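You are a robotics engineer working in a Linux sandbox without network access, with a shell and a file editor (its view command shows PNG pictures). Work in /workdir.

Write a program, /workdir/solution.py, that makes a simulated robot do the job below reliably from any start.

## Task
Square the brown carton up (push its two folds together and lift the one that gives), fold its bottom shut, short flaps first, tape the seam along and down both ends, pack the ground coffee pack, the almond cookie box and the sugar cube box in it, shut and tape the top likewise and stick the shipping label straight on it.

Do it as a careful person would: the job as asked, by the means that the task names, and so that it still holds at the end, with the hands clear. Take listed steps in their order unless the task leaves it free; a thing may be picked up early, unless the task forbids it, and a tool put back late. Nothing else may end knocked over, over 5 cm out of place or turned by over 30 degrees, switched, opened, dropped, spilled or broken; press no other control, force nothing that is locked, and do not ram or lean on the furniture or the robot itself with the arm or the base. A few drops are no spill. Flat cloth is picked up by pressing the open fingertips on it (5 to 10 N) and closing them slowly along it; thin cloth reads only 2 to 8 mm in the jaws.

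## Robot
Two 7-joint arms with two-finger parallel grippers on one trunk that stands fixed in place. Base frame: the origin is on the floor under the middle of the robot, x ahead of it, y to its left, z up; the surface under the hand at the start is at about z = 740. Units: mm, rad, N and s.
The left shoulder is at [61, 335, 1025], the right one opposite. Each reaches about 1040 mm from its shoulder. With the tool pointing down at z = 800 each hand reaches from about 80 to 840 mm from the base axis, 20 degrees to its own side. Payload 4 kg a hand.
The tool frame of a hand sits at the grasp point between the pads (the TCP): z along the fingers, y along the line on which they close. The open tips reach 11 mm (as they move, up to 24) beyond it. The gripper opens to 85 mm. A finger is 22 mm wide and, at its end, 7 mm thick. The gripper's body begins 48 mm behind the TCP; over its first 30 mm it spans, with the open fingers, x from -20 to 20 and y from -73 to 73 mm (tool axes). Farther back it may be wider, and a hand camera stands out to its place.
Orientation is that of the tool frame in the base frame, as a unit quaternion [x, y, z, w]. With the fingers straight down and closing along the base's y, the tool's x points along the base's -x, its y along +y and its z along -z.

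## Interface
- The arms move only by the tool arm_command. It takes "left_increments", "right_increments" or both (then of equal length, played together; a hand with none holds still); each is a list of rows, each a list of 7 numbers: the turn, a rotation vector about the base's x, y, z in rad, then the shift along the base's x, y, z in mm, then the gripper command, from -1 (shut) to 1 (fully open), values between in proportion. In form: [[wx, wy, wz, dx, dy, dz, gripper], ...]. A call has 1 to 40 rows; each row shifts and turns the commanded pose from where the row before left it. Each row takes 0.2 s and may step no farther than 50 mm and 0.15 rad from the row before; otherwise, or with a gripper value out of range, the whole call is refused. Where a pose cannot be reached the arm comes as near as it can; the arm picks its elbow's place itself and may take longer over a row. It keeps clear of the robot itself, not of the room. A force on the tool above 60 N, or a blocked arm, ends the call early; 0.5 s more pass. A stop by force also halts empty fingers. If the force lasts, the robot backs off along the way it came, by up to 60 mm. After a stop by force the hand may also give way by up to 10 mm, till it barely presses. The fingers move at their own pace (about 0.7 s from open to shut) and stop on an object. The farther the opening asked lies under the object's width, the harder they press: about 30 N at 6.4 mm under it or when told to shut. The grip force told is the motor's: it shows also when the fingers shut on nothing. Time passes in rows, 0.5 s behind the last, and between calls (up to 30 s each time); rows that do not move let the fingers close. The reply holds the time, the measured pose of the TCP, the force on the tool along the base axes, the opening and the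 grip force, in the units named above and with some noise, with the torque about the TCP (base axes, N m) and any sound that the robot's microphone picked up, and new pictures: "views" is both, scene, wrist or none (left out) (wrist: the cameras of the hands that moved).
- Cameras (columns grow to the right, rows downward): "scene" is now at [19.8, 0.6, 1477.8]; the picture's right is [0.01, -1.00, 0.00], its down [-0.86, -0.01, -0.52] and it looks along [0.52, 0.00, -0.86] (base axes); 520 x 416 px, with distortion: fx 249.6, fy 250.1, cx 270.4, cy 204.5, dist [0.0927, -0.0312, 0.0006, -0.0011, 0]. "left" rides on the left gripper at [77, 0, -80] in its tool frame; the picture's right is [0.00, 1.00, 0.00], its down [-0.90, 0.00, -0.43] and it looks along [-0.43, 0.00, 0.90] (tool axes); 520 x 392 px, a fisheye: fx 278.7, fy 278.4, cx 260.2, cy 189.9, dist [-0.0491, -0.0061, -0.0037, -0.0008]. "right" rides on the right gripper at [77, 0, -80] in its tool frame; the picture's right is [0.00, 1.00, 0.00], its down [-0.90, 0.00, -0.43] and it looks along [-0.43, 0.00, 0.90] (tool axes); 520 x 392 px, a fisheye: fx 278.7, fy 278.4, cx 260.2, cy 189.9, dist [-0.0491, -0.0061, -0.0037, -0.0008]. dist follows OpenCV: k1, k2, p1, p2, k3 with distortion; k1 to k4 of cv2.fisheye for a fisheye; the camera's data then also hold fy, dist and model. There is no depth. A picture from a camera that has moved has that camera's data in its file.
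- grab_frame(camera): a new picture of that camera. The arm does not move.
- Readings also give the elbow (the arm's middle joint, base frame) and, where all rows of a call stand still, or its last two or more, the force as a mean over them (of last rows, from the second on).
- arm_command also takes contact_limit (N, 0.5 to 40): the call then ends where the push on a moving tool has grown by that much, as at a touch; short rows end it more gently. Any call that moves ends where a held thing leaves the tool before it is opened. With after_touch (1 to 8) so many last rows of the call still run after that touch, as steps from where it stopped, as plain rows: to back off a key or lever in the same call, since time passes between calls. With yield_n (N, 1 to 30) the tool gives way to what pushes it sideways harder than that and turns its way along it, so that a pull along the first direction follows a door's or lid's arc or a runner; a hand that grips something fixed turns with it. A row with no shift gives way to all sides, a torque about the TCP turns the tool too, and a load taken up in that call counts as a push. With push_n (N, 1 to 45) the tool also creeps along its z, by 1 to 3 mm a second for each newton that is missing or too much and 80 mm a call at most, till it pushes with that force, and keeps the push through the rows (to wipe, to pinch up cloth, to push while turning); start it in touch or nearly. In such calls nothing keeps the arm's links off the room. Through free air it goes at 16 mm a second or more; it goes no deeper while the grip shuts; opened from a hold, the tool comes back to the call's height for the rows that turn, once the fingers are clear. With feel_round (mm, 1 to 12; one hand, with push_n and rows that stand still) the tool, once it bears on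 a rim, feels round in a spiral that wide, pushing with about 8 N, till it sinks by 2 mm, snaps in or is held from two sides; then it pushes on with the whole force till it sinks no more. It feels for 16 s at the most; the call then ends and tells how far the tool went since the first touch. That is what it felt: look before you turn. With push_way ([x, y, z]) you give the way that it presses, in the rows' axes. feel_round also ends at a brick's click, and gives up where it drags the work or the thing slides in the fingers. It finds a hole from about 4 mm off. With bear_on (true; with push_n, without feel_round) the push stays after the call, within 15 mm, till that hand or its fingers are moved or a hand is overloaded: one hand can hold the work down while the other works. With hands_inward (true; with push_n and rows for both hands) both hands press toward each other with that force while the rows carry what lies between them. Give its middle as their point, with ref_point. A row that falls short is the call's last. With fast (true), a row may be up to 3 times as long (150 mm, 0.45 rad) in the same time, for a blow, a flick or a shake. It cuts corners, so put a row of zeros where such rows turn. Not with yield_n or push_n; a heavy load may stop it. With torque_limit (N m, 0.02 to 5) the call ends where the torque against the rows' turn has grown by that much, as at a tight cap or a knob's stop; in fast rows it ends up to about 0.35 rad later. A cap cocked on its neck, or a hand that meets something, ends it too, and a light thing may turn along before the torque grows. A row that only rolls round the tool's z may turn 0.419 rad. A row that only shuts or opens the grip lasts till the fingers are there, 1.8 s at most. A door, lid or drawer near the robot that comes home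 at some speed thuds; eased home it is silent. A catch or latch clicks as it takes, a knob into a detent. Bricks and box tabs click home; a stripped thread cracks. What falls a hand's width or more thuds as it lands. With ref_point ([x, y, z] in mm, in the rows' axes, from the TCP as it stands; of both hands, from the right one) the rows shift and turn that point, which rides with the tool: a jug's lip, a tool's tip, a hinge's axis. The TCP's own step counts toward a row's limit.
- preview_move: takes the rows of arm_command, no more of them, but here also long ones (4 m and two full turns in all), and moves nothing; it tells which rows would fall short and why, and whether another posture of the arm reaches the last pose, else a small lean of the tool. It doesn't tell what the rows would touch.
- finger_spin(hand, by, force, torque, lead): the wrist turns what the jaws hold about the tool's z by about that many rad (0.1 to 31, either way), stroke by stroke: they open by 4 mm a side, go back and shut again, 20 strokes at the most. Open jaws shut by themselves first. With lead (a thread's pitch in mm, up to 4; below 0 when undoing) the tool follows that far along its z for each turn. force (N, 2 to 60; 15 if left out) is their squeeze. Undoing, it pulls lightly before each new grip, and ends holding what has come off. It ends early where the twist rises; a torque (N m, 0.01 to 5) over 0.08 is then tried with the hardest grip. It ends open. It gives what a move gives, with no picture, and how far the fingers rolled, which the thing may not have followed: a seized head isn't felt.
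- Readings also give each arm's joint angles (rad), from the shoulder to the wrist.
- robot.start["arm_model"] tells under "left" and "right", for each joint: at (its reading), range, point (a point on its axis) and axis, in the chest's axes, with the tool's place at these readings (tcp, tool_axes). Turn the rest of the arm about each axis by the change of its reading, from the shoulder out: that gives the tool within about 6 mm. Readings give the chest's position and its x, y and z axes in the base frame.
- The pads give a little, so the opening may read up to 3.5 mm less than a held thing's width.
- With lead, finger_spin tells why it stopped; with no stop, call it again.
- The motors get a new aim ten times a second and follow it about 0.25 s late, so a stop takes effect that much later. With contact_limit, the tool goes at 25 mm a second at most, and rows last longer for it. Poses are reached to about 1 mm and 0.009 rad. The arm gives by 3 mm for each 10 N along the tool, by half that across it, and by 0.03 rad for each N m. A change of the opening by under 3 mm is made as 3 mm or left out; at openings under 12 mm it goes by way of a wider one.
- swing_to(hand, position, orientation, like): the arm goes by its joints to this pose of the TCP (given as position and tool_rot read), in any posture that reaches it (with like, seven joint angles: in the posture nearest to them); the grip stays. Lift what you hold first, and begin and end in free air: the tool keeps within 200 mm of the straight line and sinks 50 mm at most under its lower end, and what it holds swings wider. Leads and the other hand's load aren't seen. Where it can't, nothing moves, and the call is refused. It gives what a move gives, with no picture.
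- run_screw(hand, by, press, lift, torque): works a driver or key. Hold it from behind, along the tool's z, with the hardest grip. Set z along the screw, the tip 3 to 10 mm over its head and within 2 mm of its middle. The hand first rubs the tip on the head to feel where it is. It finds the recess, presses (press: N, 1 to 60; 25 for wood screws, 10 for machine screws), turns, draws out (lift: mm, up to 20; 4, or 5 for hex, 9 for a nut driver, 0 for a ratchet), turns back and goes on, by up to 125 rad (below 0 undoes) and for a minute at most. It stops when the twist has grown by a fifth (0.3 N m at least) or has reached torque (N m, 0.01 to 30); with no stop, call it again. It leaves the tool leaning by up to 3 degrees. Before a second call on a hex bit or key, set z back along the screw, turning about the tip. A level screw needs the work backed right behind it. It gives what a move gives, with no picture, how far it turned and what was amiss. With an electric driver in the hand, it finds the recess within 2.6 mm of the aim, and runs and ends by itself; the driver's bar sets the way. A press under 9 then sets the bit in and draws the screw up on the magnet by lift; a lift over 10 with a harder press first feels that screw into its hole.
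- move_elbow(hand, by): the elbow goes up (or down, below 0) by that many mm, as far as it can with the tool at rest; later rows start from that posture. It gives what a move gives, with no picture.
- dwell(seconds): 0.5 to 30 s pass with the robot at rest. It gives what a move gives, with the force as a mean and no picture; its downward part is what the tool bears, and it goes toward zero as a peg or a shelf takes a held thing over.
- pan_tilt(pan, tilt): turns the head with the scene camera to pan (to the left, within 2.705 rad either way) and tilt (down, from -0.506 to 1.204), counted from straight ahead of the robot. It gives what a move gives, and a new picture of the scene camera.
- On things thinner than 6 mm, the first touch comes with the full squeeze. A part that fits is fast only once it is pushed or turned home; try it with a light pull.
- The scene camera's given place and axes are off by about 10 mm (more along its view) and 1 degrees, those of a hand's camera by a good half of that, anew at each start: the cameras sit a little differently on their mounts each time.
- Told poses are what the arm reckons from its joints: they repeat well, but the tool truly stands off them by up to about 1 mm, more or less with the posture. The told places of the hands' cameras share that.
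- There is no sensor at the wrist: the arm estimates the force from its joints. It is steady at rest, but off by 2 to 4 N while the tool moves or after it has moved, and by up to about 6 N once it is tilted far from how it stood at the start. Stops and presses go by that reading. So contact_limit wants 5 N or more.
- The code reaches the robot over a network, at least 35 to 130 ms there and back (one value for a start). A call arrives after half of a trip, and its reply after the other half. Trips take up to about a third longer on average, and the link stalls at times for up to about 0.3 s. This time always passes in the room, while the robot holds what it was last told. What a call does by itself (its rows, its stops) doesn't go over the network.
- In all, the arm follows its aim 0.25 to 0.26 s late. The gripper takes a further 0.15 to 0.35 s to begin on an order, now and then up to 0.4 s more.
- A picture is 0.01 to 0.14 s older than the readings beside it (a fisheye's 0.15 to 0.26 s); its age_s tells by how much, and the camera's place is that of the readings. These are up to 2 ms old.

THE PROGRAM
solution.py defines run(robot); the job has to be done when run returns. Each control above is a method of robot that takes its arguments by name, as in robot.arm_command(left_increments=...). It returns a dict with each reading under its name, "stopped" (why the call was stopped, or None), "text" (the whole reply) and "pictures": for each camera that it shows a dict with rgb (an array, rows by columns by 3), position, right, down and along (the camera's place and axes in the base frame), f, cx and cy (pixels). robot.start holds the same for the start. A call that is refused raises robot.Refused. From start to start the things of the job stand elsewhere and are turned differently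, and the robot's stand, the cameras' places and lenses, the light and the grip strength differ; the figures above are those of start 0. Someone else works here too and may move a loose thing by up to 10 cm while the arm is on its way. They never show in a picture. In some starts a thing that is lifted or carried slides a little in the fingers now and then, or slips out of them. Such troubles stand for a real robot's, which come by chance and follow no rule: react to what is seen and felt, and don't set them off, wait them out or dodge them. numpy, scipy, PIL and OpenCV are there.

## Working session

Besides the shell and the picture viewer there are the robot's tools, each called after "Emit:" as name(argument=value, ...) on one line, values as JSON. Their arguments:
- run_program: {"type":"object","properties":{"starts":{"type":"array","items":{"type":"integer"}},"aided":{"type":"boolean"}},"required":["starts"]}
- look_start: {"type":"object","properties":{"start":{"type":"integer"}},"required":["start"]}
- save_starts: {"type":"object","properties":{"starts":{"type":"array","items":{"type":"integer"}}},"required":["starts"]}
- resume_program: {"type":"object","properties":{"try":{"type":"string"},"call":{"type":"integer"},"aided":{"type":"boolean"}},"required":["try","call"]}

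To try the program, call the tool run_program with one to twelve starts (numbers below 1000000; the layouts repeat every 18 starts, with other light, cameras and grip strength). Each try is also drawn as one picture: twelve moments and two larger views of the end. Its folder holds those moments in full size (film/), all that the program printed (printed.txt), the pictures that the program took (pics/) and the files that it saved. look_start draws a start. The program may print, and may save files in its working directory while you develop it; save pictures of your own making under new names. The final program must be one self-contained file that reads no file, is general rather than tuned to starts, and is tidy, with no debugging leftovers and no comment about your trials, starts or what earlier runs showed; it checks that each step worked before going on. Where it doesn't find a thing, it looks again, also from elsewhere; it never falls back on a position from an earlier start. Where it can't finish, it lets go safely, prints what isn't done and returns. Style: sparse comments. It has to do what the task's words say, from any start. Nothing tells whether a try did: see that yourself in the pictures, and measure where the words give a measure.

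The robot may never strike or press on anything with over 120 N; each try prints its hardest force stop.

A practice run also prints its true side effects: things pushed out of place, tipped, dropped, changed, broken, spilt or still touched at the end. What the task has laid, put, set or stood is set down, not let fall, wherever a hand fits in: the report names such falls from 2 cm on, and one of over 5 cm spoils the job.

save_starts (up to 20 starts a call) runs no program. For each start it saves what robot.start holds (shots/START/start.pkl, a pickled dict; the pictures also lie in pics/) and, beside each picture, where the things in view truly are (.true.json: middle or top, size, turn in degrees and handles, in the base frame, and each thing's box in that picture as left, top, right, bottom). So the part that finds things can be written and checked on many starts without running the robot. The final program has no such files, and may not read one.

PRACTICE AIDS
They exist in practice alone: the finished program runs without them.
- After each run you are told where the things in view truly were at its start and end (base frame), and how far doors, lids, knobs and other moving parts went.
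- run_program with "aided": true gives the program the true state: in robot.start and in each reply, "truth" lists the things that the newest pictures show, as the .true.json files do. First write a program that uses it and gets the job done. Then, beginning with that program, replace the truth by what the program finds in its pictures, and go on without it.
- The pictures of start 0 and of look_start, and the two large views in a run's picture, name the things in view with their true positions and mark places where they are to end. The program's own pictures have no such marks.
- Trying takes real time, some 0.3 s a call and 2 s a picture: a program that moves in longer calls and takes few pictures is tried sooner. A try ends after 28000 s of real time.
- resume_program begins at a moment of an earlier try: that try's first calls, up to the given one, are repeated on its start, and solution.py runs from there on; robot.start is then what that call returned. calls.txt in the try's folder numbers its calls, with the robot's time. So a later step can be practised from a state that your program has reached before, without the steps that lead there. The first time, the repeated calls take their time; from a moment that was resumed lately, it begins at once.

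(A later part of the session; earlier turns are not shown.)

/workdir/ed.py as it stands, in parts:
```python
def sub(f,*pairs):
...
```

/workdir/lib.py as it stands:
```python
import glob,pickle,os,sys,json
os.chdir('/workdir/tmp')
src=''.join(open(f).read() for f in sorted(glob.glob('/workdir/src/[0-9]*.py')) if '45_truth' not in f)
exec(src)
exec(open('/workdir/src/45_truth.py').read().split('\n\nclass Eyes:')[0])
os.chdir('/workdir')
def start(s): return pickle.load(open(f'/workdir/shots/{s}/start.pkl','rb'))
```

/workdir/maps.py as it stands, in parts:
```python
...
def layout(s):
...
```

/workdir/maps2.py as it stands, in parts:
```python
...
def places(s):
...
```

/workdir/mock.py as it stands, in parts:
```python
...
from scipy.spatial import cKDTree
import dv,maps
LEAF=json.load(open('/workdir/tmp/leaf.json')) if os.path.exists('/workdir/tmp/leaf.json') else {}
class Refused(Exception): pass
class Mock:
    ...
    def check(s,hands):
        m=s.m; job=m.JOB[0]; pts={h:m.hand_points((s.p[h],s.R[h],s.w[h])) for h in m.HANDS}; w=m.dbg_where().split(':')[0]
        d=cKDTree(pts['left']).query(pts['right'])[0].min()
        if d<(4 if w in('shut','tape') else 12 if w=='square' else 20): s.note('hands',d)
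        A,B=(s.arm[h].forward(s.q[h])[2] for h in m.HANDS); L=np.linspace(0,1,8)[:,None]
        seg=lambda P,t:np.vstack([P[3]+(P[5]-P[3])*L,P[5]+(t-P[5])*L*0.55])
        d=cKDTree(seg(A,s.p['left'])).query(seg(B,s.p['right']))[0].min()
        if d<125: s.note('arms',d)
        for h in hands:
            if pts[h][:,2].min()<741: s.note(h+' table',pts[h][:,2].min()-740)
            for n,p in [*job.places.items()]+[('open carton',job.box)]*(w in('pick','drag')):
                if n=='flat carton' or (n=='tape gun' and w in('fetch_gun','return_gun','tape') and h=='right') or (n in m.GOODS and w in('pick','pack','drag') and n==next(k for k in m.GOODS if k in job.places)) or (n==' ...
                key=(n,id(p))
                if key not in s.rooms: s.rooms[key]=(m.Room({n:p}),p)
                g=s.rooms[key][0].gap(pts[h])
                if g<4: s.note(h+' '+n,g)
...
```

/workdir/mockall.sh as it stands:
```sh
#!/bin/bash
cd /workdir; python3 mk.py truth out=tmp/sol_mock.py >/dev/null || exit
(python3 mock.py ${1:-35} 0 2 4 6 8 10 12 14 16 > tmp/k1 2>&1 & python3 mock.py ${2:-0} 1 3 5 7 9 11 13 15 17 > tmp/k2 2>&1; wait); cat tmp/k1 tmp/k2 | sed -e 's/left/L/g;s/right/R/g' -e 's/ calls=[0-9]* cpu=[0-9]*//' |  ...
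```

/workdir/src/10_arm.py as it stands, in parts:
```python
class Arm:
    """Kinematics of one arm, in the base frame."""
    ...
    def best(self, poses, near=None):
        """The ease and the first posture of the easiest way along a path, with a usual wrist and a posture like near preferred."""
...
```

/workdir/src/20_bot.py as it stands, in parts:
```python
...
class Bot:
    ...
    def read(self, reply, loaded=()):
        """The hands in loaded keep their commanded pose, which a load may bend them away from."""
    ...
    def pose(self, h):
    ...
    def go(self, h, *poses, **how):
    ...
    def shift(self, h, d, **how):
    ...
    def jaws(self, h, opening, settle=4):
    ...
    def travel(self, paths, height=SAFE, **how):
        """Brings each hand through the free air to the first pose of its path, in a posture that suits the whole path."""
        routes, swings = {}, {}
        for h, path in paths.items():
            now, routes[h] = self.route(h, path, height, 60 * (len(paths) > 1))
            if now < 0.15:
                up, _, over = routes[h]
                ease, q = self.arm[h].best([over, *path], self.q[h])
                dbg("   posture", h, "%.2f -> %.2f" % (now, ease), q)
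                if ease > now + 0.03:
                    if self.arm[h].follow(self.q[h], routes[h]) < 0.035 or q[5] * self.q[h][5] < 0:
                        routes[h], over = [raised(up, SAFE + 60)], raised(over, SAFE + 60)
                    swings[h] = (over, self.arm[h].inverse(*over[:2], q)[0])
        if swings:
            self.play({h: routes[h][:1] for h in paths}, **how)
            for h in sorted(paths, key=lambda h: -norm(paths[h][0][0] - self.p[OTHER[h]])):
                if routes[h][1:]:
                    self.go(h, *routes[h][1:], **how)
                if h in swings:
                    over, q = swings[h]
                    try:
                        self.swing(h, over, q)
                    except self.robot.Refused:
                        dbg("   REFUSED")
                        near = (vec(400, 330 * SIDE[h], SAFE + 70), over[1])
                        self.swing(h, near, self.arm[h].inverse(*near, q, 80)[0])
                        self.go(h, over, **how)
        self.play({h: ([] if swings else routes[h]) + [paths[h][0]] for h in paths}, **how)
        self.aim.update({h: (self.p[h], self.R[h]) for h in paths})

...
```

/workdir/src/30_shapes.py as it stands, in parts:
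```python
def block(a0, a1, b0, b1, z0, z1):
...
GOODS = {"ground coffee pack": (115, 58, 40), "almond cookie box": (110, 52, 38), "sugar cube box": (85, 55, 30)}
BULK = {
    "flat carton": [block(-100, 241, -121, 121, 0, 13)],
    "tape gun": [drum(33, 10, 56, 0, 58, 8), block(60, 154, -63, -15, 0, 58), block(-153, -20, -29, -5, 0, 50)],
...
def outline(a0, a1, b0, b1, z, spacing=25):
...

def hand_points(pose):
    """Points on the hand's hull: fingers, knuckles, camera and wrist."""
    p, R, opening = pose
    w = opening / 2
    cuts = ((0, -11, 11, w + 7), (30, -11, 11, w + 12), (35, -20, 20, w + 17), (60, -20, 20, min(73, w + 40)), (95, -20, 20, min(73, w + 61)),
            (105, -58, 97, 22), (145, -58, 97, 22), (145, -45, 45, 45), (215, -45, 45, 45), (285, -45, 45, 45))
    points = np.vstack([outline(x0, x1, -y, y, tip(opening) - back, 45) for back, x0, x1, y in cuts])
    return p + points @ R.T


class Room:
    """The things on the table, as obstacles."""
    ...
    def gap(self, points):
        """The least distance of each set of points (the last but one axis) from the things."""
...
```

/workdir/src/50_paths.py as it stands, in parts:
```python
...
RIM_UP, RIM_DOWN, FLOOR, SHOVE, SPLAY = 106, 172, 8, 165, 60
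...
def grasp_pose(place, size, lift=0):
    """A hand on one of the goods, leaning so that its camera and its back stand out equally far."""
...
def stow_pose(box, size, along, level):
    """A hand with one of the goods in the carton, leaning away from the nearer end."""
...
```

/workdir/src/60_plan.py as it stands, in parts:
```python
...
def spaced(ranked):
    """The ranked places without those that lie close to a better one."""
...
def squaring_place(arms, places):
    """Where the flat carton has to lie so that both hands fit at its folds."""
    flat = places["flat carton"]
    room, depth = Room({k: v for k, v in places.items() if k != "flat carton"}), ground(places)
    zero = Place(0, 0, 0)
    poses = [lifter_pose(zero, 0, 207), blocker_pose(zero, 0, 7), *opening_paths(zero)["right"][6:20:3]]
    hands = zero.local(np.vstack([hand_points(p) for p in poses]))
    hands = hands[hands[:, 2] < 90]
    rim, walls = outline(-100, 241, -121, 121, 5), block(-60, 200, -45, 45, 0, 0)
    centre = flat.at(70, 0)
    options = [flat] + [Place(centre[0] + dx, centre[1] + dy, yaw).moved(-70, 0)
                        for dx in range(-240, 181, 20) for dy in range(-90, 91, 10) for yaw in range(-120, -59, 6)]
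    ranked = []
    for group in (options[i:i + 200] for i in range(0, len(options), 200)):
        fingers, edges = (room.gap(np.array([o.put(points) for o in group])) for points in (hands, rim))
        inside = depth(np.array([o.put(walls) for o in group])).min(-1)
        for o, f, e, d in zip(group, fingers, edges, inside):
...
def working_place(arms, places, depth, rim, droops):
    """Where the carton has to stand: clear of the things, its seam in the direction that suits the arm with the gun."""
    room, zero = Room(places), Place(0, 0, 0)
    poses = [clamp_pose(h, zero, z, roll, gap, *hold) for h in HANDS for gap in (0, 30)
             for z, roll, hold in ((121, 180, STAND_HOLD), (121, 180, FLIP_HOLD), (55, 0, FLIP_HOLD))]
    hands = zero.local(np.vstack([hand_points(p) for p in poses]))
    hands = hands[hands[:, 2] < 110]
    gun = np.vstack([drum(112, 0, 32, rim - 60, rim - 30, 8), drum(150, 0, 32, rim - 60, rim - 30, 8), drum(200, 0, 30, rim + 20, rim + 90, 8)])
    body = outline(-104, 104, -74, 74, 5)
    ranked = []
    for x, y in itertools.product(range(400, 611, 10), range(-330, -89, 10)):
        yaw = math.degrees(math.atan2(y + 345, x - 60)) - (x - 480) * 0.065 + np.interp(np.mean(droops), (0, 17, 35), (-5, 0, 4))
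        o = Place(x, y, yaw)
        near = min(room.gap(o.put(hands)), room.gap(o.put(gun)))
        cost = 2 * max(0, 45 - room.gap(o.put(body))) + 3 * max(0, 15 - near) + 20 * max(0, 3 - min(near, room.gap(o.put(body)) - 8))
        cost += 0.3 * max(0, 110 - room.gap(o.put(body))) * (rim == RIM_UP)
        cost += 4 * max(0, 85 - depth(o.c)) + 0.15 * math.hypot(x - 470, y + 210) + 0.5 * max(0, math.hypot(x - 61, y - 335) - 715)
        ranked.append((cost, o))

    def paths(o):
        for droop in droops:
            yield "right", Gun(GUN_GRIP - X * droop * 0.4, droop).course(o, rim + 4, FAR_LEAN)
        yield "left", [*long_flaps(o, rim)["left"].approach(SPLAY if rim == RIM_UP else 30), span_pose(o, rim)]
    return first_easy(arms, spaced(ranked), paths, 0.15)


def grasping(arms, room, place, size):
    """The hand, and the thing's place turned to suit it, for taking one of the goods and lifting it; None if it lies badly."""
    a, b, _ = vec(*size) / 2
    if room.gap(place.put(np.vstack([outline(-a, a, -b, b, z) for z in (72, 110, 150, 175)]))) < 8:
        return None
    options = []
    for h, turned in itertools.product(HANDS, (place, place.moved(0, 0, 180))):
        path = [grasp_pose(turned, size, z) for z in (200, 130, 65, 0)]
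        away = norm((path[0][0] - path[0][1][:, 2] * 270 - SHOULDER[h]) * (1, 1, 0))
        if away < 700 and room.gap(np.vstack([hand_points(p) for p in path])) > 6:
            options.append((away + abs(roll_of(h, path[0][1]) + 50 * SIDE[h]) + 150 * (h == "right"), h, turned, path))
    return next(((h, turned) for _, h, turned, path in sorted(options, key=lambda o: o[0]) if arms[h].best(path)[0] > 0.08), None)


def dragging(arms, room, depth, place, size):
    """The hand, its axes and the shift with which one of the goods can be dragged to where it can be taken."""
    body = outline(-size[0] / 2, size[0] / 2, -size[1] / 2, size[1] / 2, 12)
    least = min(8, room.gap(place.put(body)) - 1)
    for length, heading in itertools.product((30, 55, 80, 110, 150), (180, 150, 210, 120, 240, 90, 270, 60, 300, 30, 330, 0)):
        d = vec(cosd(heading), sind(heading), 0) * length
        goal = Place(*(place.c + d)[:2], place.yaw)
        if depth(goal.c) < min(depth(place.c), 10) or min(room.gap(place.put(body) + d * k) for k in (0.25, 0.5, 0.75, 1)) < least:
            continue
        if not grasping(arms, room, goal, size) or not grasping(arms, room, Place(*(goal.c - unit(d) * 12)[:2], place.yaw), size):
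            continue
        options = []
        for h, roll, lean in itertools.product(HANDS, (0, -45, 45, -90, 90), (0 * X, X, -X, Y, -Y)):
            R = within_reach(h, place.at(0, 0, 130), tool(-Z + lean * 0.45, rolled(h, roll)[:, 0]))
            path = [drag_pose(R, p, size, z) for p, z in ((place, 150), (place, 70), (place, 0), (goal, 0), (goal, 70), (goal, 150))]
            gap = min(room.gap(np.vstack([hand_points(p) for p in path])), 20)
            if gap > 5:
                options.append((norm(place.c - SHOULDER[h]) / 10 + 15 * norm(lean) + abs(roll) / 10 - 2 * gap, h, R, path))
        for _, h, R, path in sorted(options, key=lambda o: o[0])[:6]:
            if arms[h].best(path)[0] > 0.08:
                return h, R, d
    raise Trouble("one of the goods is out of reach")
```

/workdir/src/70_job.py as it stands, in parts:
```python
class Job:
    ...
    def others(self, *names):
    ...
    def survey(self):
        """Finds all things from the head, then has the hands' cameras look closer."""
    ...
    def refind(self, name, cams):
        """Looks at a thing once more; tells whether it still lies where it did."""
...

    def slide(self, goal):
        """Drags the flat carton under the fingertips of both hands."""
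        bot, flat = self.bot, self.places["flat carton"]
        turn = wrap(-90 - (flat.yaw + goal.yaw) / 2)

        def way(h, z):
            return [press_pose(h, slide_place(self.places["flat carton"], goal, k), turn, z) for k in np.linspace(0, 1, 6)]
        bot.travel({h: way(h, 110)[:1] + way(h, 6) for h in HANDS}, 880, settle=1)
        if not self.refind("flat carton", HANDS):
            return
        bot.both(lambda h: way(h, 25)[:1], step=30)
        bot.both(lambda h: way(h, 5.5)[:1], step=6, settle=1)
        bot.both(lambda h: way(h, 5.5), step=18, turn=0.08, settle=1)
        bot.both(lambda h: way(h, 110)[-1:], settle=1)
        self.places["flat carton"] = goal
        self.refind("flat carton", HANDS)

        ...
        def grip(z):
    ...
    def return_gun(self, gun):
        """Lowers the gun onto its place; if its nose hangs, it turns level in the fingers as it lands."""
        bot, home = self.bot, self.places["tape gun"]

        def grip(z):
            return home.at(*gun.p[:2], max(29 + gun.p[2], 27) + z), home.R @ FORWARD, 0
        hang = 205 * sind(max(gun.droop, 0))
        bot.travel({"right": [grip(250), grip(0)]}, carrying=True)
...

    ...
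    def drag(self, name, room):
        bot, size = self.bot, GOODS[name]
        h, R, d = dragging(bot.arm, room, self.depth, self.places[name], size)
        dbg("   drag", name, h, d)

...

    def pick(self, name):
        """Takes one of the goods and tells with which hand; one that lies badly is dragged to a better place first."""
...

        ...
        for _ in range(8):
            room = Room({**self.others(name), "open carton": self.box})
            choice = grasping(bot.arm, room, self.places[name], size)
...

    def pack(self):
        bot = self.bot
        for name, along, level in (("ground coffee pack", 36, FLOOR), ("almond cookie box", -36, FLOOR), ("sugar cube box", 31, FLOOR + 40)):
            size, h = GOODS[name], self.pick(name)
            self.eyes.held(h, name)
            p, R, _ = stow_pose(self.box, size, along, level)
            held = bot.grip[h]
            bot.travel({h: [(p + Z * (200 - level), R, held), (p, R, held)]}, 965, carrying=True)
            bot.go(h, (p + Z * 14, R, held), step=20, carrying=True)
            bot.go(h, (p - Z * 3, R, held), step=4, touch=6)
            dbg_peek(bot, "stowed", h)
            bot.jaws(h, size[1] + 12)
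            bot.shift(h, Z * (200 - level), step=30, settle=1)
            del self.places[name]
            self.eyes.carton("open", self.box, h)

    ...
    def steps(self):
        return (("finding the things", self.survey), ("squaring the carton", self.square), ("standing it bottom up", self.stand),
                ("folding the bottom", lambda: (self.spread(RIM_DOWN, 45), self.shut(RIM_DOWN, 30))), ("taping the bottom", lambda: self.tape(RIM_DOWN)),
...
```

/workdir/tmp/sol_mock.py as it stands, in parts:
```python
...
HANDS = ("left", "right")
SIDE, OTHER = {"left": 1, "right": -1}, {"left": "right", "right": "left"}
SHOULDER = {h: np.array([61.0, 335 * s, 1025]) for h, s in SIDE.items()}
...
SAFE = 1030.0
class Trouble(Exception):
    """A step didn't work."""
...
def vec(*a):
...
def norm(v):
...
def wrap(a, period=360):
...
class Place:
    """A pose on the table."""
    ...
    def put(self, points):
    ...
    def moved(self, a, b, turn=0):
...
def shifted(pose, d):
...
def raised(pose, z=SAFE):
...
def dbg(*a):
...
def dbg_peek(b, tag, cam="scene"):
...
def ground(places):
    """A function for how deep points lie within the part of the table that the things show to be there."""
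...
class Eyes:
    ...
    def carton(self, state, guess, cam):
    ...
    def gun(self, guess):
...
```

```bash
cd /workdir && cat ed.py && cat > tmp/e1.py <<'EOF'
exec(open('/workdir/ed.py').read())
sub('30_shapes.py','''def hand_points(pose):''','''def filled(a0, a1, b0, b1, z, spacing=25):
    a, b = (np.linspace(lo, hi, int((hi - lo) / spacing) + 2) for lo, hi in ((a0, a1), (b0, b1)))
    return vec(*itertools.product(a, b, [z]))


def footprint(size, z=12):
    return filled(-size[0] / 2, size[0] / 2, -size[1] / 2, size[1] / 2, z)


def hand_points(pose):''')
sub('60_plan.py','rim, walls = outline(-100, 241, -121, 121, 5), block','rim, walls = np.vstack([outline(-100, 241, -121, 121, 5), filled(-60, 200, -80, 80, 5, 45)]), block',
 'body = outline(-104, 104, -74, 74, 5)','body = filled(-104, 104, -74, 74, 5)',
 '''    a, b, _ = vec(*size) / 2
    if room.gap(place.put(np.vstack([outline(-a, a, -b, b, z) for z in (72, 110, 150, 175)]))) < 8:''','''    if room.gap(place.put(np.vstack([footprint(size, z) for z in (72, 110, 150, 175)]))) < 8:''',
 '''can be dragged to where it can be taken."""
    body = outline(-size[0] / 2, size[0] / 2, -size[1] / 2, size[1] / 2, 12)''','''can be dragged to where it can be taken, or None."""
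    body = footprint(size)''',
 '''                return h, R, d
    raise Trouble("one of the goods is out of reach")
''','''                return h, R, d
    return None


def spare_place(arms, h, room, depth, size):
    """A free place on the table where that hand can set one of the goods down, well away from the carton."""
    ranked = []
    for x, y, yaw in itertools.product(range(340, 661, 20), range(-40, 301, 20), (0, 35 * -SIDE[h], 70 * -SIDE[h])):
        o = Place(x, y, yaw)
        if depth(o.c) > -110 and depth(o.c - Y * 150) > 0:
            ranked.append((3 * max(0, 45 - room.gap(o.put(footprint(size)))) + max(0, -depth(o.c)) + 0.4 * max(0, 100 - y) + 0.1 * abs(x - 480), o))
    for _, o in spaced(ranked):
        path = [grasp_pose(o, size, z) for z in (200, 130, 65, 0)]
        if room.gap(np.vstack([hand_points(p) for p in path])) > 10 and arms[h].best(path)[0] > 0.08 and grasping(arms, room, o, size):
            return o
    raise Trouble("there is no room to set the goods aside")
''')
sub('70_job.py','''    def slide(self, goal):''','''    def clear(self):
        """Sets aside those of the goods that lie where the carton has to stand or that it would put out of reach."""
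        bot = self.bot
        spot = working_place(bot.arm, self.others("flat carton", *GOODS), self.depth, RIM_UP, self.droops)
        for name, size in GOODS.items():
            place, room = self.places[name], Room({**self.others(name, "flat carton"), "open carton": spot})
            free = Room({"open carton": spot}).gap(place.put(footprint(size))) > 40
            if free and (grasping(bot.arm, room, place, size) or dragging(bot.arm, room, self.depth, place, size)):
                continue
            h = self.pick(name)
            goal = spare_place(bot.arm, h, Room({**self.others(name), "open carton": spot}), self.depth, size)
            dbg("   aside", name, h, goal.c, goal.yaw)
            self.put_down(h, grasp_pose(goal, size), size, 130)
            self.places[name] = goal
            self.refind(name, [h])

    def slide(self, goal):''',
'''        h, R, d = dragging(bot.arm, room, self.depth, self.places[name], size)
''','''        choice = dragging(bot.arm, room, self.depth, self.places[name], size)
        if not choice:
            raise Trouble("the %s is out of reach" % name)
        h, R, d = choice
''',
'''room = Room({**self.others(name), "open carton": self.box})''','''room = Room({**self.others(name), **({"open carton": self.box} if self.box else {})})''',
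'''    def pack(self):
        bot = self.bot
''','''    def put_down(self, h, pose, size, height):
        """Brings one of the goods from that height over the pose down to it, till it touches, and lets go."""
        bot, down = self.bot, (*pose[:2], self.bot.grip[h])
        bot.travel({h: [shifted(down, Z * height), down]}, 965, carrying=True)
        bot.go(h, shifted(down, Z * 14), step=20, carrying=True)
        bot.go(h, shifted(down, -Z * 3), step=4, touch=6)
        dbg_peek(bot, "stowed", h)
        bot.jaws(h, size[1] + 12)
        bot.shift(h, Z * height, step=30, settle=1)

    def pack(self):
''',
'''            p, R, _ = stow_pose(self.box, size, along, level)
            held = bot.grip[h]
            bot.travel({h: [(p + Z * (200 - level), R, held), (p, R, held)]}, 965, carrying=True)
            bot.go(h, (p + Z * 14, R, held), step=20, carrying=True)
            bot.go(h, (p - Z * 3, R, held), step=4, touch=6)
            dbg_peek(bot, "stowed", h)
            bot.jaws(h, size[1] + 12)
            bot.shift(h, Z * (200 - level), step=30, settle=1)
''','''            self.put_down(h, stow_pose(self.box, size, along, level), size, 200 - level)
''',
'''(("finding the things", self.survey), ''','''(("finding the things", lambda: (self.survey(), self.clear())), ''',
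'''        bot, home = self.bot, self.places["tape gun"]
''','''        bot, home = self.bot, self.places["tape gun"].moved(-0.25 * gun.droop, 0)
''')
sub('20_bot.py','''routes[h], over = [raised(up, SAFE + 60)], raised(over, SAFE + 60)''','''routes[h], over = [raised(up, max(SAFE, height) + 60)], raised(over, max(SAFE, height) + 60)''')
EOF
python3 tmp/e1.py && sed -i "s/w in('pick','pack','drag') and n==next(k for k in m.GOODS if k in job.places))/w in('pick','put_down','drag') and np.linalg.norm((p.c-s.p[h])[:2])<60)/; s/\[('open carton',job.box)\]\*(w in('pick','drag'))/[('open carton',job.box)]*(w in('pick','drag') and job.box is not None)/" mock.py && ./mockall.sh; grep -h "aside\|  drag" tmp/mock*/log.txt
```

```text
def sub(f,*pairs):
    p='/workdir/src/'+f; s=open(p).read()
    for a,b in zip(pairs[::2],pairs[1::2]):
        assert a in s,(f,a)
        s=s.replace(a,b)
    open(p,'w').write(s)
start 0 t=523 survL2 slidR1 carrR0 stanR0 spreL!2 shutL0 labeL2 
start 2 t=591 survL3 survR1 carrR1 carrL1 stanL!3 stanR0 tapeR1 carrR1 spreL!2 spreR0 pickL3 pickL1 shutL1 labeR1 labeL!2 
     label:1354 L limit [2] 0; label:1355 L limit [2] 0; label:1356 L limit [2] 0; label:1372 L limit [4] 0
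start 4 t=562 survR1 survL1 stanR1 carrR1 carrL2 stanR0 shutL!3 spreL!3 labeL0 
Stopped: the sugar cube box is out of reach. Not done: finding the things, squaring the carton, standing it bottom up, folding the bottom, taping the bottom, turning the carton over, opening the top, 
start 6 t=47 survL2 survR3 
start 8 t=539 pickR0 stanR0 shutL!3 spreL!3 labeL2 
start 10 t=523 stanR1 shutL!3 spreL!2 labeL1 labeL!3 
     label:1372 L limit [4] 0
start 12 t=576 survL2 survR3 carrL2 carrL0 spreL!2 labeL1 
start 14 t=523 stanR1 carrR1 carrL0 stanR0 shutL!3 spreL!3 labeL1 
start 16 t=536 survR3 carrR0 carrL0 stanR0 shutL!3 spreL!3 labeL!3 
start 1 t=512 survR2 shutL!4 tapeR1 retuR1 spreL!3 
start 3 t=602 survL2 survR4 stanR1 carrR0 carrL2 spreR1 tapeR0 retuR1 carrR0 spreL!2 pickR1 labeL1 
     label:1372 L UNR [4] -2
Stopped: the sugar cube box is out of reach. Not done: finding the things, squaring the carton, standing it bottom up, folding the bottom, taping the bottom, turning the carton over, opening the top, 
start 5 t=21 survL2 
start 7 t=536 survR3 survL1 carrR0 carrL3 stanR0 shutL!3 retuR0 spreL!3 labeL1 
start 9 t=533 survR2 carrR1 tapeR1 carrR1 carrL1 spreL!3 labeL2 
start 11 t=522 stanR1 shutL!3 tapeR1 retuR0 carrR1 spreL!3 spreR0 labeL1 
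start 13 t=526 stanR1 carrR3 stanR0 tapeR0 carrR1 spreL!2 spreR0 shutL0 labeL1 
Stopped: the sugar cube box is out of reach. Not done: finding the things, squaring the carton, standing it bottom up, folding the bottom, taping the bottom, turning the carton over, opening the top, 
start 15 t=9  
start 17 t=569 survL2 survR3 stanR1 carrR0 carrL2 stanR0 shutL!3 tapeR2 retuR1 carrR1 spreL!3 pickR1 labeL2 labeL!1 
   drag ground coffee pack right [-30.   0.   0.]
   aside ground coffee pack left [560. 100. 740.] -70
   aside sugar cube box left [380. -20. 740.] -70
   aside almond cookie box left [360.  80. 740.] 0
   drag sugar cube box left [-30.   0.   0.]
   aside ground coffee pack left [440. 120. 740.] -70
   drag sugar cube box right [-30.   0.   0.]
   aside sugar cube box left [540. 180. 740.] -70
   drag sugar cube box left [-30.   0.   0.]
   aside ground coffee pack left [560. 180. 740.] -70
   aside almond cookie box right [480. 140. 740.] 0
   drag sugar cube box left [-30.   0.   0.]
```

```bash
cd /workdir && grep  "aside\|  drag" tmp/mock*/log.txt | cut -c9-; cat > tmp/t1.py <<'EOF'
exec(open('/workdir/maps2.py').read().split('COL=')[0])
def why(arms,room,place,size):
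    print('  up gap %.0f'%room.gap(place.put(np.vstack([footprint(size, z) for z in (72, 110, 150, 175)]))))
    for h, turned in itertools.product(HANDS, (place, place.moved(0, 0, 180))):
        path = [grasp_pose(turned, size, z) for z in (200, 130, 65, 0)]
        away = norm((path[0][0] - path[0][1][:, 2] * 270 - SHOULDER[h]) * (1, 1, 0))
        print('   ',h,'yaw %d away %d gap %.0f ease %.2f'%(wrap(turned.yaw),away,room.gap(np.vstack([hand_points(p) for p in path])),arms[h].best(path)[0]), [round(arms[h].best(path[k:])[0],2) for k in (1,2,3)])
for s,n in ((5,'sugar cube box'),(6,'sugar cube box'),(15,'sugar cube box'),(12,'ground coffee pack'),(3,'ground coffee pack')):
    P=places(s); st=start(s); arms={h:Arm(st,h) for h in HANDS}; depth=ground(P)
    room=Room({k:v for k,v in P.items() if k!=n})
    print(s,n,P[n].c,P[n].yaw); why(arms,room,P[n],GOODS[n])
    if s in (6,15):
        why(arms,room,Place(P[n].c[0]-80,P[n].c[1],P[n].yaw),GOODS[n])
EOF
python3 tmp/t1.py
```

```text
12/log.txt:   drag ground coffee pack right [-30.   0.   0.]
12/log.txt:   aside ground coffee pack left [560. 100. 740.] -70
12/log.txt:   aside sugar cube box left [380. -20. 740.] -70
16/log.txt:   aside almond cookie box left [360.  80. 740.] 0
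2/log.txt:   drag sugar cube box left [-30.   0.   0.]
3/log.txt:   aside ground coffee pack left [440. 120. 740.] -70
3/log.txt:   drag sugar cube box right [-30.   0.   0.]
3/log.txt:   aside sugar cube box left [540. 180. 740.] -70
4/log.txt:   drag sugar cube box left [-30.   0.   0.]
6/log.txt:   aside ground coffee pack left [560. 180. 740.] -70
8/log.txt:   aside almond cookie box right [480. 140. 740.] 0
9/log.txt:   drag sugar cube box left [-30.   0.   0.]
5 sugar cube box [614. 103. 740.] -106.0
  up gap 11
    left yaw -106 away 596 gap -9 ease 0.50 [0.5, 0.5, 0.5]
    left yaw 74 away 606 gap -2 ease 0.50 [0.5, 0.5, 0.5]
    right yaw -106 away 743 gap -9 ease -1.00 [-1.0, -1.0, -1.0]
    right yaw 74 away 668 gap -2 ease 0.50 [0.5, 0.5, 0.5]
6 sugar cube box [ 775. -126.  740.] 72.0
  up gap 89
    left yaw 72 away 862 gap 68 ease -1.00 [-1.0, -1.0, -1.0]
    left yaw -108 away 839 gap 48 ease -1.00 [-1.0, -1.0, -1.0]
    right yaw 72 away 719 gap 68 ease -1.00 [-1.0, 0.5, 0.5]
    right yaw -108 away 770 gap 48 ease -1.00 [-1.0, -1.0, -1.0]
  up gap 59
    left yaw 72 away 799 gap 27 ease -1.00 [-1.0, -1.0, -1.0]
    left yaw -108 away 770 gap 31 ease -1.00 [-1.0, -1.0, -1.0]
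    right yaw 72 away 641 gap 27 ease 0.50 [0.5, 0.5, 0.5]
    right yaw -108 away 695 gap 31 ease -1.00 [0.5, 0.5, 0.5]
15 sugar cube box [725. -33. 740.] -152.0
  up gap 40
    left yaw -152 away 784 gap 0 ease -1.00 [-1.0, -1.0, -1.0]
    left yaw 28 away 735 gap 4 ease -1.00 [-1.0, -1.0, np.float64(0.17)]
    right yaw -152 away 774 gap 0 ease -1.00 [-1.0, -1.0, -1.0]
    right yaw 28 away 683 gap 4 ease 0.50 [0.5, 0.5, 0.5]
  up gap 22
    left yaw -152 away 714 gap 22 ease -1.00 [-1.0, np.float64(0.41), np.float64(0.49)]
    left yaw 28 away 668 gap 34 ease 0.40 [0.5, 0.5, 0.5]
    right yaw -152 away 703 gap 22 ease -1.00 [np.float64(0.09), np.float64(0.16), np.float64(0.21)]
    right yaw 28 away 611 gap 34 ease 0.50 [0.5, 0.5, 0.5]
12 ground coffee pack [437. -29. 740.] 3.0
  up gap 34
    left yaw 3 away 493 gap 5 ease 0.50 [0.5, 0.5, 0.5]
    left yaw -177 away 555 gap 5 ease 0.50 [0.5, 0.5, 0.5]
    right yaw 3 away 448 gap 5 ease 0.50 [0.5, 0.5, 0.5]
    right yaw -177 away 522 gap 5 ease 0.50 [0.5, 0.5, 0.5]
3 ground coffee pack [281. -91. 740.] -88.0
  up gap 34
    left yaw -88 away 438 gap 8 ease 0.50 [0.5, 0.5, 0.5]
    left yaw 92 away 520 gap 8 ease 0.23 [np.float64(0.31), np.float64(0.37), np.float64(0.42)]
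    right yaw -88 away 362 gap 8 ease 0.17 [np.float64(0.22), np.float64(0.37), 0.5]
    right yaw 92 away 297 gap 8 ease 0.25 [np.float64(0.4), 0.5, 0.5]
```

```bash
cd /workdir && cat > tmp/t2.py <<'EOF'
exec(open('/workdir/maps2.py').read().split('COL=')[0])
for s,n in ((6,'sugar cube box'),(15,'sugar cube box'),(5,'sugar cube box')):
    P=places(s); st=start(s); arms={h:Arm(st,h) for h in HANDS}; depth=ground(P)
    room=Room({k:v for k,v in P.items() if k!=n})
    print(s,dragging(arms,room,depth,P[n],GOODS[n]))
    import mock,maps
    print(sorted(maps.layout(s)), mock.LEAF.get(str(s)))
EOF
sed -i 's/^import dv,maps/import dv,maps/' mock.py; python3 tmp/t2.py 2>&1 | cut -c1-250
```

```text
6 ('right', array([[ 0.96,  0.01,  0.27],
       [-0.01, -1.  ,  0.08],
       [ 0.27, -0.08, -0.96]]), array([-55.,   0.,   0.]))
Traceback (most recent call last):
  File "/workdir/tmp/t2.py", line 6, in <module>
    import mock,maps
  File "/workdir/mock.py", line 3, in <module>
    os.environ['MOCK_DROOP']=sys.argv[1]
                             ~~~~~~~~^^^
IndexError: list index out of range
```

```bash
cd /workdir && python3 - <<'EOF'
import cv2,numpy as np
ims=[cv2.imread(f'shots/{s}/pics/000_scene.png') for s in (1,5,6,15,10,13)]
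cv2.imwrite('tmp/m.png',np.vstack([np.hstack(ims[:3]),np.hstack(ims[3:])]))
EOF
```

```text
(no output)
```

View /workdir/tmp/m.png

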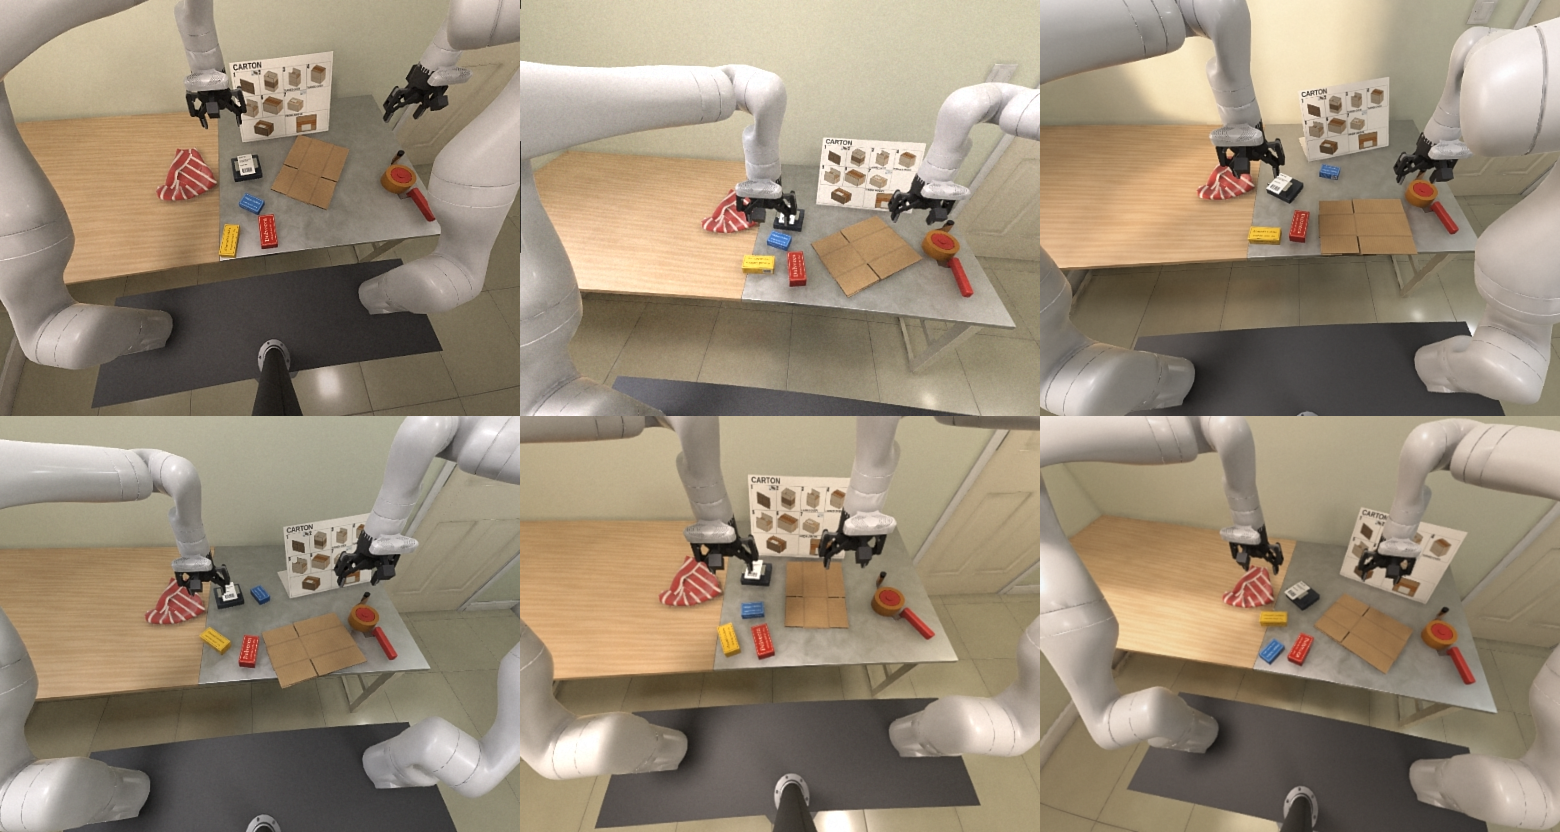

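```bash
cd /workdir && cat > tmp/e1.py <<'EOF'
exec(open('/workdir/ed.py').read())
sub('30_shapes.py','block(-100, 241, -121, 121, 0, 13)','block(-100, 241, -121, 121, 0, 10)')
sub('70_job.py','''        for name, size in GOODS.items():
            place, room = self.places[name], Room({**self.others(name, "flat carton"), "open carton": spot})
''','''        for k, (name, size) in enumerate(GOODS.items()):
            place, room = self.places[name], Room({**self.others("flat carton", *list(GOODS)[:k + 1]), "open carton": spot})
''')
import json
L={"6":dict(centre=[930,-300,873],yaw=-90),"15":dict(centre=[820,-290,873],yaw=-90)}
json.dump(L,open('/workdir/tmp/leaf.json','w'))
EOF
python3 tmp/e1.py; ./mockall.sh;  grep  "aside\|  drag" tmp/mock*/log.txt | cut -c9-; grep "label angle" tmp/mock{2,3,10}/log.txt
```

```text
start 0 t=523 survL2 slidR1 carrR0 stanR0 spreL!2 shutL0 labeL2 
start 2 t=591 survL3 survR1 carrR1 carrL1 stanL!3 stanR0 tapeR1 carrR1 spreL!2 spreR0 pickL3 pickL1 shutL1 labeR1 labeL!2 
     label:1354 L limit [2] 0; label:1355 L limit [2] 0; label:1356 L limit [2] 0; label:1372 L limit [4] 0
start 4 t=562 survR1 survL1 stanR1 carrR1 carrL2 stanR0 shutL!3 spreL!3 labeL0 
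start 6 t=548 survL2 survR3 carrL2 carrL1 spreL!2 dragL4 labeL1 
     drag:1280 L UNR [4] -64; drag:1280 L UNR [4 6] -183; drag:1280 L UNR [7] -193
start 8 t=539 pickR0 stanR0 shutL!3 spreL!3 labeL2 
start 10 t=523 stanR1 shutL!3 spreL!2 labeL1 labeL!3 
     label:1372 L limit [4] 0
start 12 t=576 survL2 survR3 carrL2 carrL0 spreL!2 labeL1 
start 14 t=521 stanR1 carrR1 carrL0 stanR0 shutL!3 spreL!3 labeL1 
start 16 t=521 survR3 carrR0 carrL1 stanR0 carrL0 spreL!3 labeL!3 
start 1 t=512 survR2 shutL!4 tapeR1 retuR1 spreL!3 
start 3 t=598 survL2 survR4 carrR0 spreR1 shutL!4 tapeR0 retuR1 carrR0 spreL!3 pickR1 pickR2 labeL!3 
     drag:1285 R sugar cube box -4; pick:1303 R UNR [6] -13; label:1372 L UNR [4] -4
start 5 t=533 survL2 carrL2 tapeR1 carrR1 carrL1 spreL!2 labeL2 
start 7 t=536 survR3 survL1 carrR0 carrL3 stanR0 shutL!3 retuR0 spreL!3 labeL1 
start 9 t=533 survR2 carrR1 tapeR1 carrR1 carrL1 spreL!3 labeL2 
start 11 t=522 stanR1 shutL!3 tapeR1 retuR0 carrR1 spreL!3 spreR0 labeL1 
start 13 t=526 stanR1 carrR3 stanR0 tapeR0 carrR1 spreL!2 spreR0 shutL0 labeL1 
start 15 t=570 carrR0 carrL0 stanR0 shutL!4 tapeR0 carrR1 spreL!3 pickL2 put_L0 labeL!3 labeL4 
     square:1059 R tape gun 4; square:1066 R tape gun 4; drag:1285 R sugar cube box -5; pick:1304 L UNR [4 6] -162; pick:1304 L UNR [4] -27
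start 17 t=569 survL2 survR3 stanR1 carrR0 carrL2 stanR0 shutL!3 tapeR2 retuR1 carrR1 spreL!3 pickR1 labeL2 labeL!1 
12/log.txt:   drag ground coffee pack right [-30.   0.   0.]
12/log.txt:   aside ground coffee pack left [560. 100. 740.] -70
12/log.txt:   aside sugar cube box left [380. -20. 740.] -70
15/log.txt:   drag sugar cube box right [-55.   0.   0.]
2/log.txt:   drag sugar cube box left [-30.   0.   0.]
3/log.txt:   aside ground coffee pack left [440. 120. 740.] -70
3/log.txt:   drag sugar cube box right [-47.63  27.5    0.  ]
4/log.txt:   drag sugar cube box left [-30.   0.   0.]
5/log.txt:   drag sugar cube box left [-55.   0.   0.]
6/log.txt:   drag sugar cube box right [-55.   0.   0.]
8/log.txt:   aside almond cookie box right [480. 140. 740.] 0
9/log.txt:   drag sugar cube box left [-30.   0.   0.]
tmp/mock2/log.txt:   label angle 72 [-1.0, -1.0, -1.0, -1.0]
tmp/mock3/log.txt:   label angle 72 [np.float64(0.07), np.float64(0.04), -1.0, -1.0]
tmp/mock10/log.txt:   label angle 72 [np.float64(0.01), np.float64(-0.08), np.float64(-0.0), np.float64(-0.12)]
```

```bash
cd /workdir && grep -A1 -B6 "drag:1280" tmp/mock6/log.txt | cut -c1-170 | head -24; echo; grep -A1 -B5 "pick:130[34]" tmp/mock15/log.txt | tail -22 | cut -c1-170; sed -n '1280p;1303,1304p' tmp/sol_mock.py
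```

```text
#130 put_down:1321 t=332 |l 489,-229,786 F0,0,0 w64 |r 450,-500,1060 F0,0,0 w85 heard=rip snap
        q 0.52,1.39,-1.23,0.72,0.97,1.34,0.10 e422,132,1106 g0 | -1.20,0.68,-1.47,1.45,0.67,1.60,-0.22 e145,-575,1356 g0
#131 put_down:1322 t=335 |l 489,-229,978 F0,0,0 w64 |r 450,-500,1060 F0,0,0 w85 heard=rip snap
        q 0.70,1.20,-1.25,0.26,0.92,1.75,0.25 e364,86,1184 g0 | -1.20,0.68,-1.47,1.45,0.67,1.60,-0.22 e145,-575,1356 g0
   drag sugar cube box right [-55.   0.   0.]
   posture left -1.00 -> 0.34 [-1.    0.61 -1.5   1.55  0.61  1.55 -0.5 ]
#132 drag:1280 t=336 |l 489,-229,1090 F0,0,0 w64 |r 450,-500,1060 F0,0,0 w85 heard=rip snap
        q 0.28,0.65,-1.18,2.09,2.05,0.62,3.05 e301,272,1364 g0 | -1.20,0.68,-1.47,1.45,0.67,1.60,-0.22 e145,-575,1356 g0
#133 drag:1280 t=347 |l 450,380,1090 F0,0,0 w64 |r 450,-500,1060 F0,0,0 w85
        q -1.00,0.58,-1.52,1.47,0.58,1.62,-0.47 e173,527,1379 g0 | -1.20,0.68,-1.47,1.45,0.67,1.60,-0.22 e145,-575,1356 g0
#134 drag:1280 t=348 |l 450,380,1060 F0,0,0 w85 |r 450,-500,1060 F0,0,0 w85 heard=rip snap
        q -1.00,0.61,-1.50,1.55,0.61,1.55,-0.50 e176,535,1374 g0 | -1.20,0.68,-1.47,1.45,0.67,1.60,-0.22 e145,-575,1356 g0

        q 0.51,1.36,-1.30,1.04,1.49,1.31,-0.17 e422,137,1119 g0 | -1.01,0.41,-0.90,1.46,0.32,1.43,0.11 e140,-472,1413 g0
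#126 put_down:1321 t=317 |l 512,-213,788 F0,0,0 w70 |r 450,-500,1060 F0,0,0 w85 heard=rip snap
        q 0.51,1.36,-1.30,1.04,1.49,1.31,-0.17 e422,137,1119 g0 | -1.01,0.41,-0.90,1.46,0.32,1.43,0.11 e140,-472,1413 g0
#127 put_down:1322 t=319 |l 512,-213,980 F0,0,0 w70 |r 450,-500,1060 F0,0,0 w85 heard=rip snap
        q 0.60,1.13,-1.39,0.76,1.35,1.60,0.05 e378,126,1210 g0 | -1.01,0.41,-0.90,1.46,0.32,1.43,0.11 e140,-472,1413 g0
#128 pick:1304 t=324 |l 487,151,861 F0,0,0 w76 |r 450,-500,1060 F0,0,0 w91 heard=rip snap
        q -0.17,0.91,-1.19,1.75,1.07,1.26,-2.22 e383,394,1287 g0 | -1.01,0.41,-0.90,1.46,0.32,1.43,0.11 e140,-472,1413 g0
--
        q -0.94,0.90,-1.86,1.55,0.88,1.81,-0.80 e241,601,1291 g0 | 0.15,1.19,-0.77,0.93,0.84,1.04,-0.03 e446,-279,1184 g0
#143 drag:1285 t=356 |l 450,380,1060 F0,0,0 w85 |r 665,-35,786 F0,0,0 w0 heard=rip snap
        q -0.94,0.90,-1.86,1.55,0.88,1.81,-0.80 e241,601,1291 g0 | 0.12,1.09,-0.75,1.20,0.87,0.91,-0.19 e430,-292,1222 g0
#144 drag:1287 t=357 |l 450,380,1060 F0,0,0 w85 |r 665,-35,896 F0,0,0 w0 heard=rip snap
        q -0.94,0.90,-1.86,1.55,0.88,1.81,-0.80 e241,601,1291 g0 | 0.11,0.97,-0.83,1.09,0.78,1.13,-0.10 e403,-299,1267 g0
#145 pick:1303 t=361 |l 450,380,1060 F0,0,0 w91 |r 450,-500,1060 F0,0,0 w91 heard=rip snap
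        q -0.94,0.90,-1.86,1.55,0.88,1.81,-0.80 e241,601,1291 g0 | -1.02,0.41,-0.91,1.46,0.33,1.43,0.10 e140,-474,1412 g0
   posture left 0.02 -> 0.07 [ 0.58  1.19 -0.9   0.07  1.04  1.83 -1.08]
#146 pick:1304 t=362 |l 450,380,1090 F0,0,0 w91 |r 450,-500,1060 F0,0,0 w91 heard=rip snap
        q -0.93,0.86,-1.88,1.47,0.86,1.87,-0.77 e238,591,1303 g0 | -1.02,0.41,-0.91,1.46,0.33,1.43,0.10 e140,-474,1412 g0
#147 pick:1304 t=369 |l 670,-33,1090 F0,0,0 w91 |r 450,-500,1060 F0,0,0 w91
        q 0.89,1.49,-0.60,0.03,1.13,2.04,-0.13 e328,8,1063 g0 | -1.02,0.41,-0.91,1.46,0.33,1.43,0.10 e140,-474,1412 g0
#148 pick:1304 t=371 |l 670,-33,853 F0,0,0 w79 |r 450,-500,1060 F0,0,0 w91 heard=rip snap
        q 0.41,1.19,-0.78,0.63,0.88,1.44,-1.35 e420,180,1184 g0 | -1.02,0.41,-0.91,1.46,0.33,1.43,0.10 e140,-474,1412 g0
        self.park(OTHER[h])
            self.park(OTHER[h])
            bot.travel({h: [grasp(85), grasp(0), grasp(200)]}, 990, settle=1)
```

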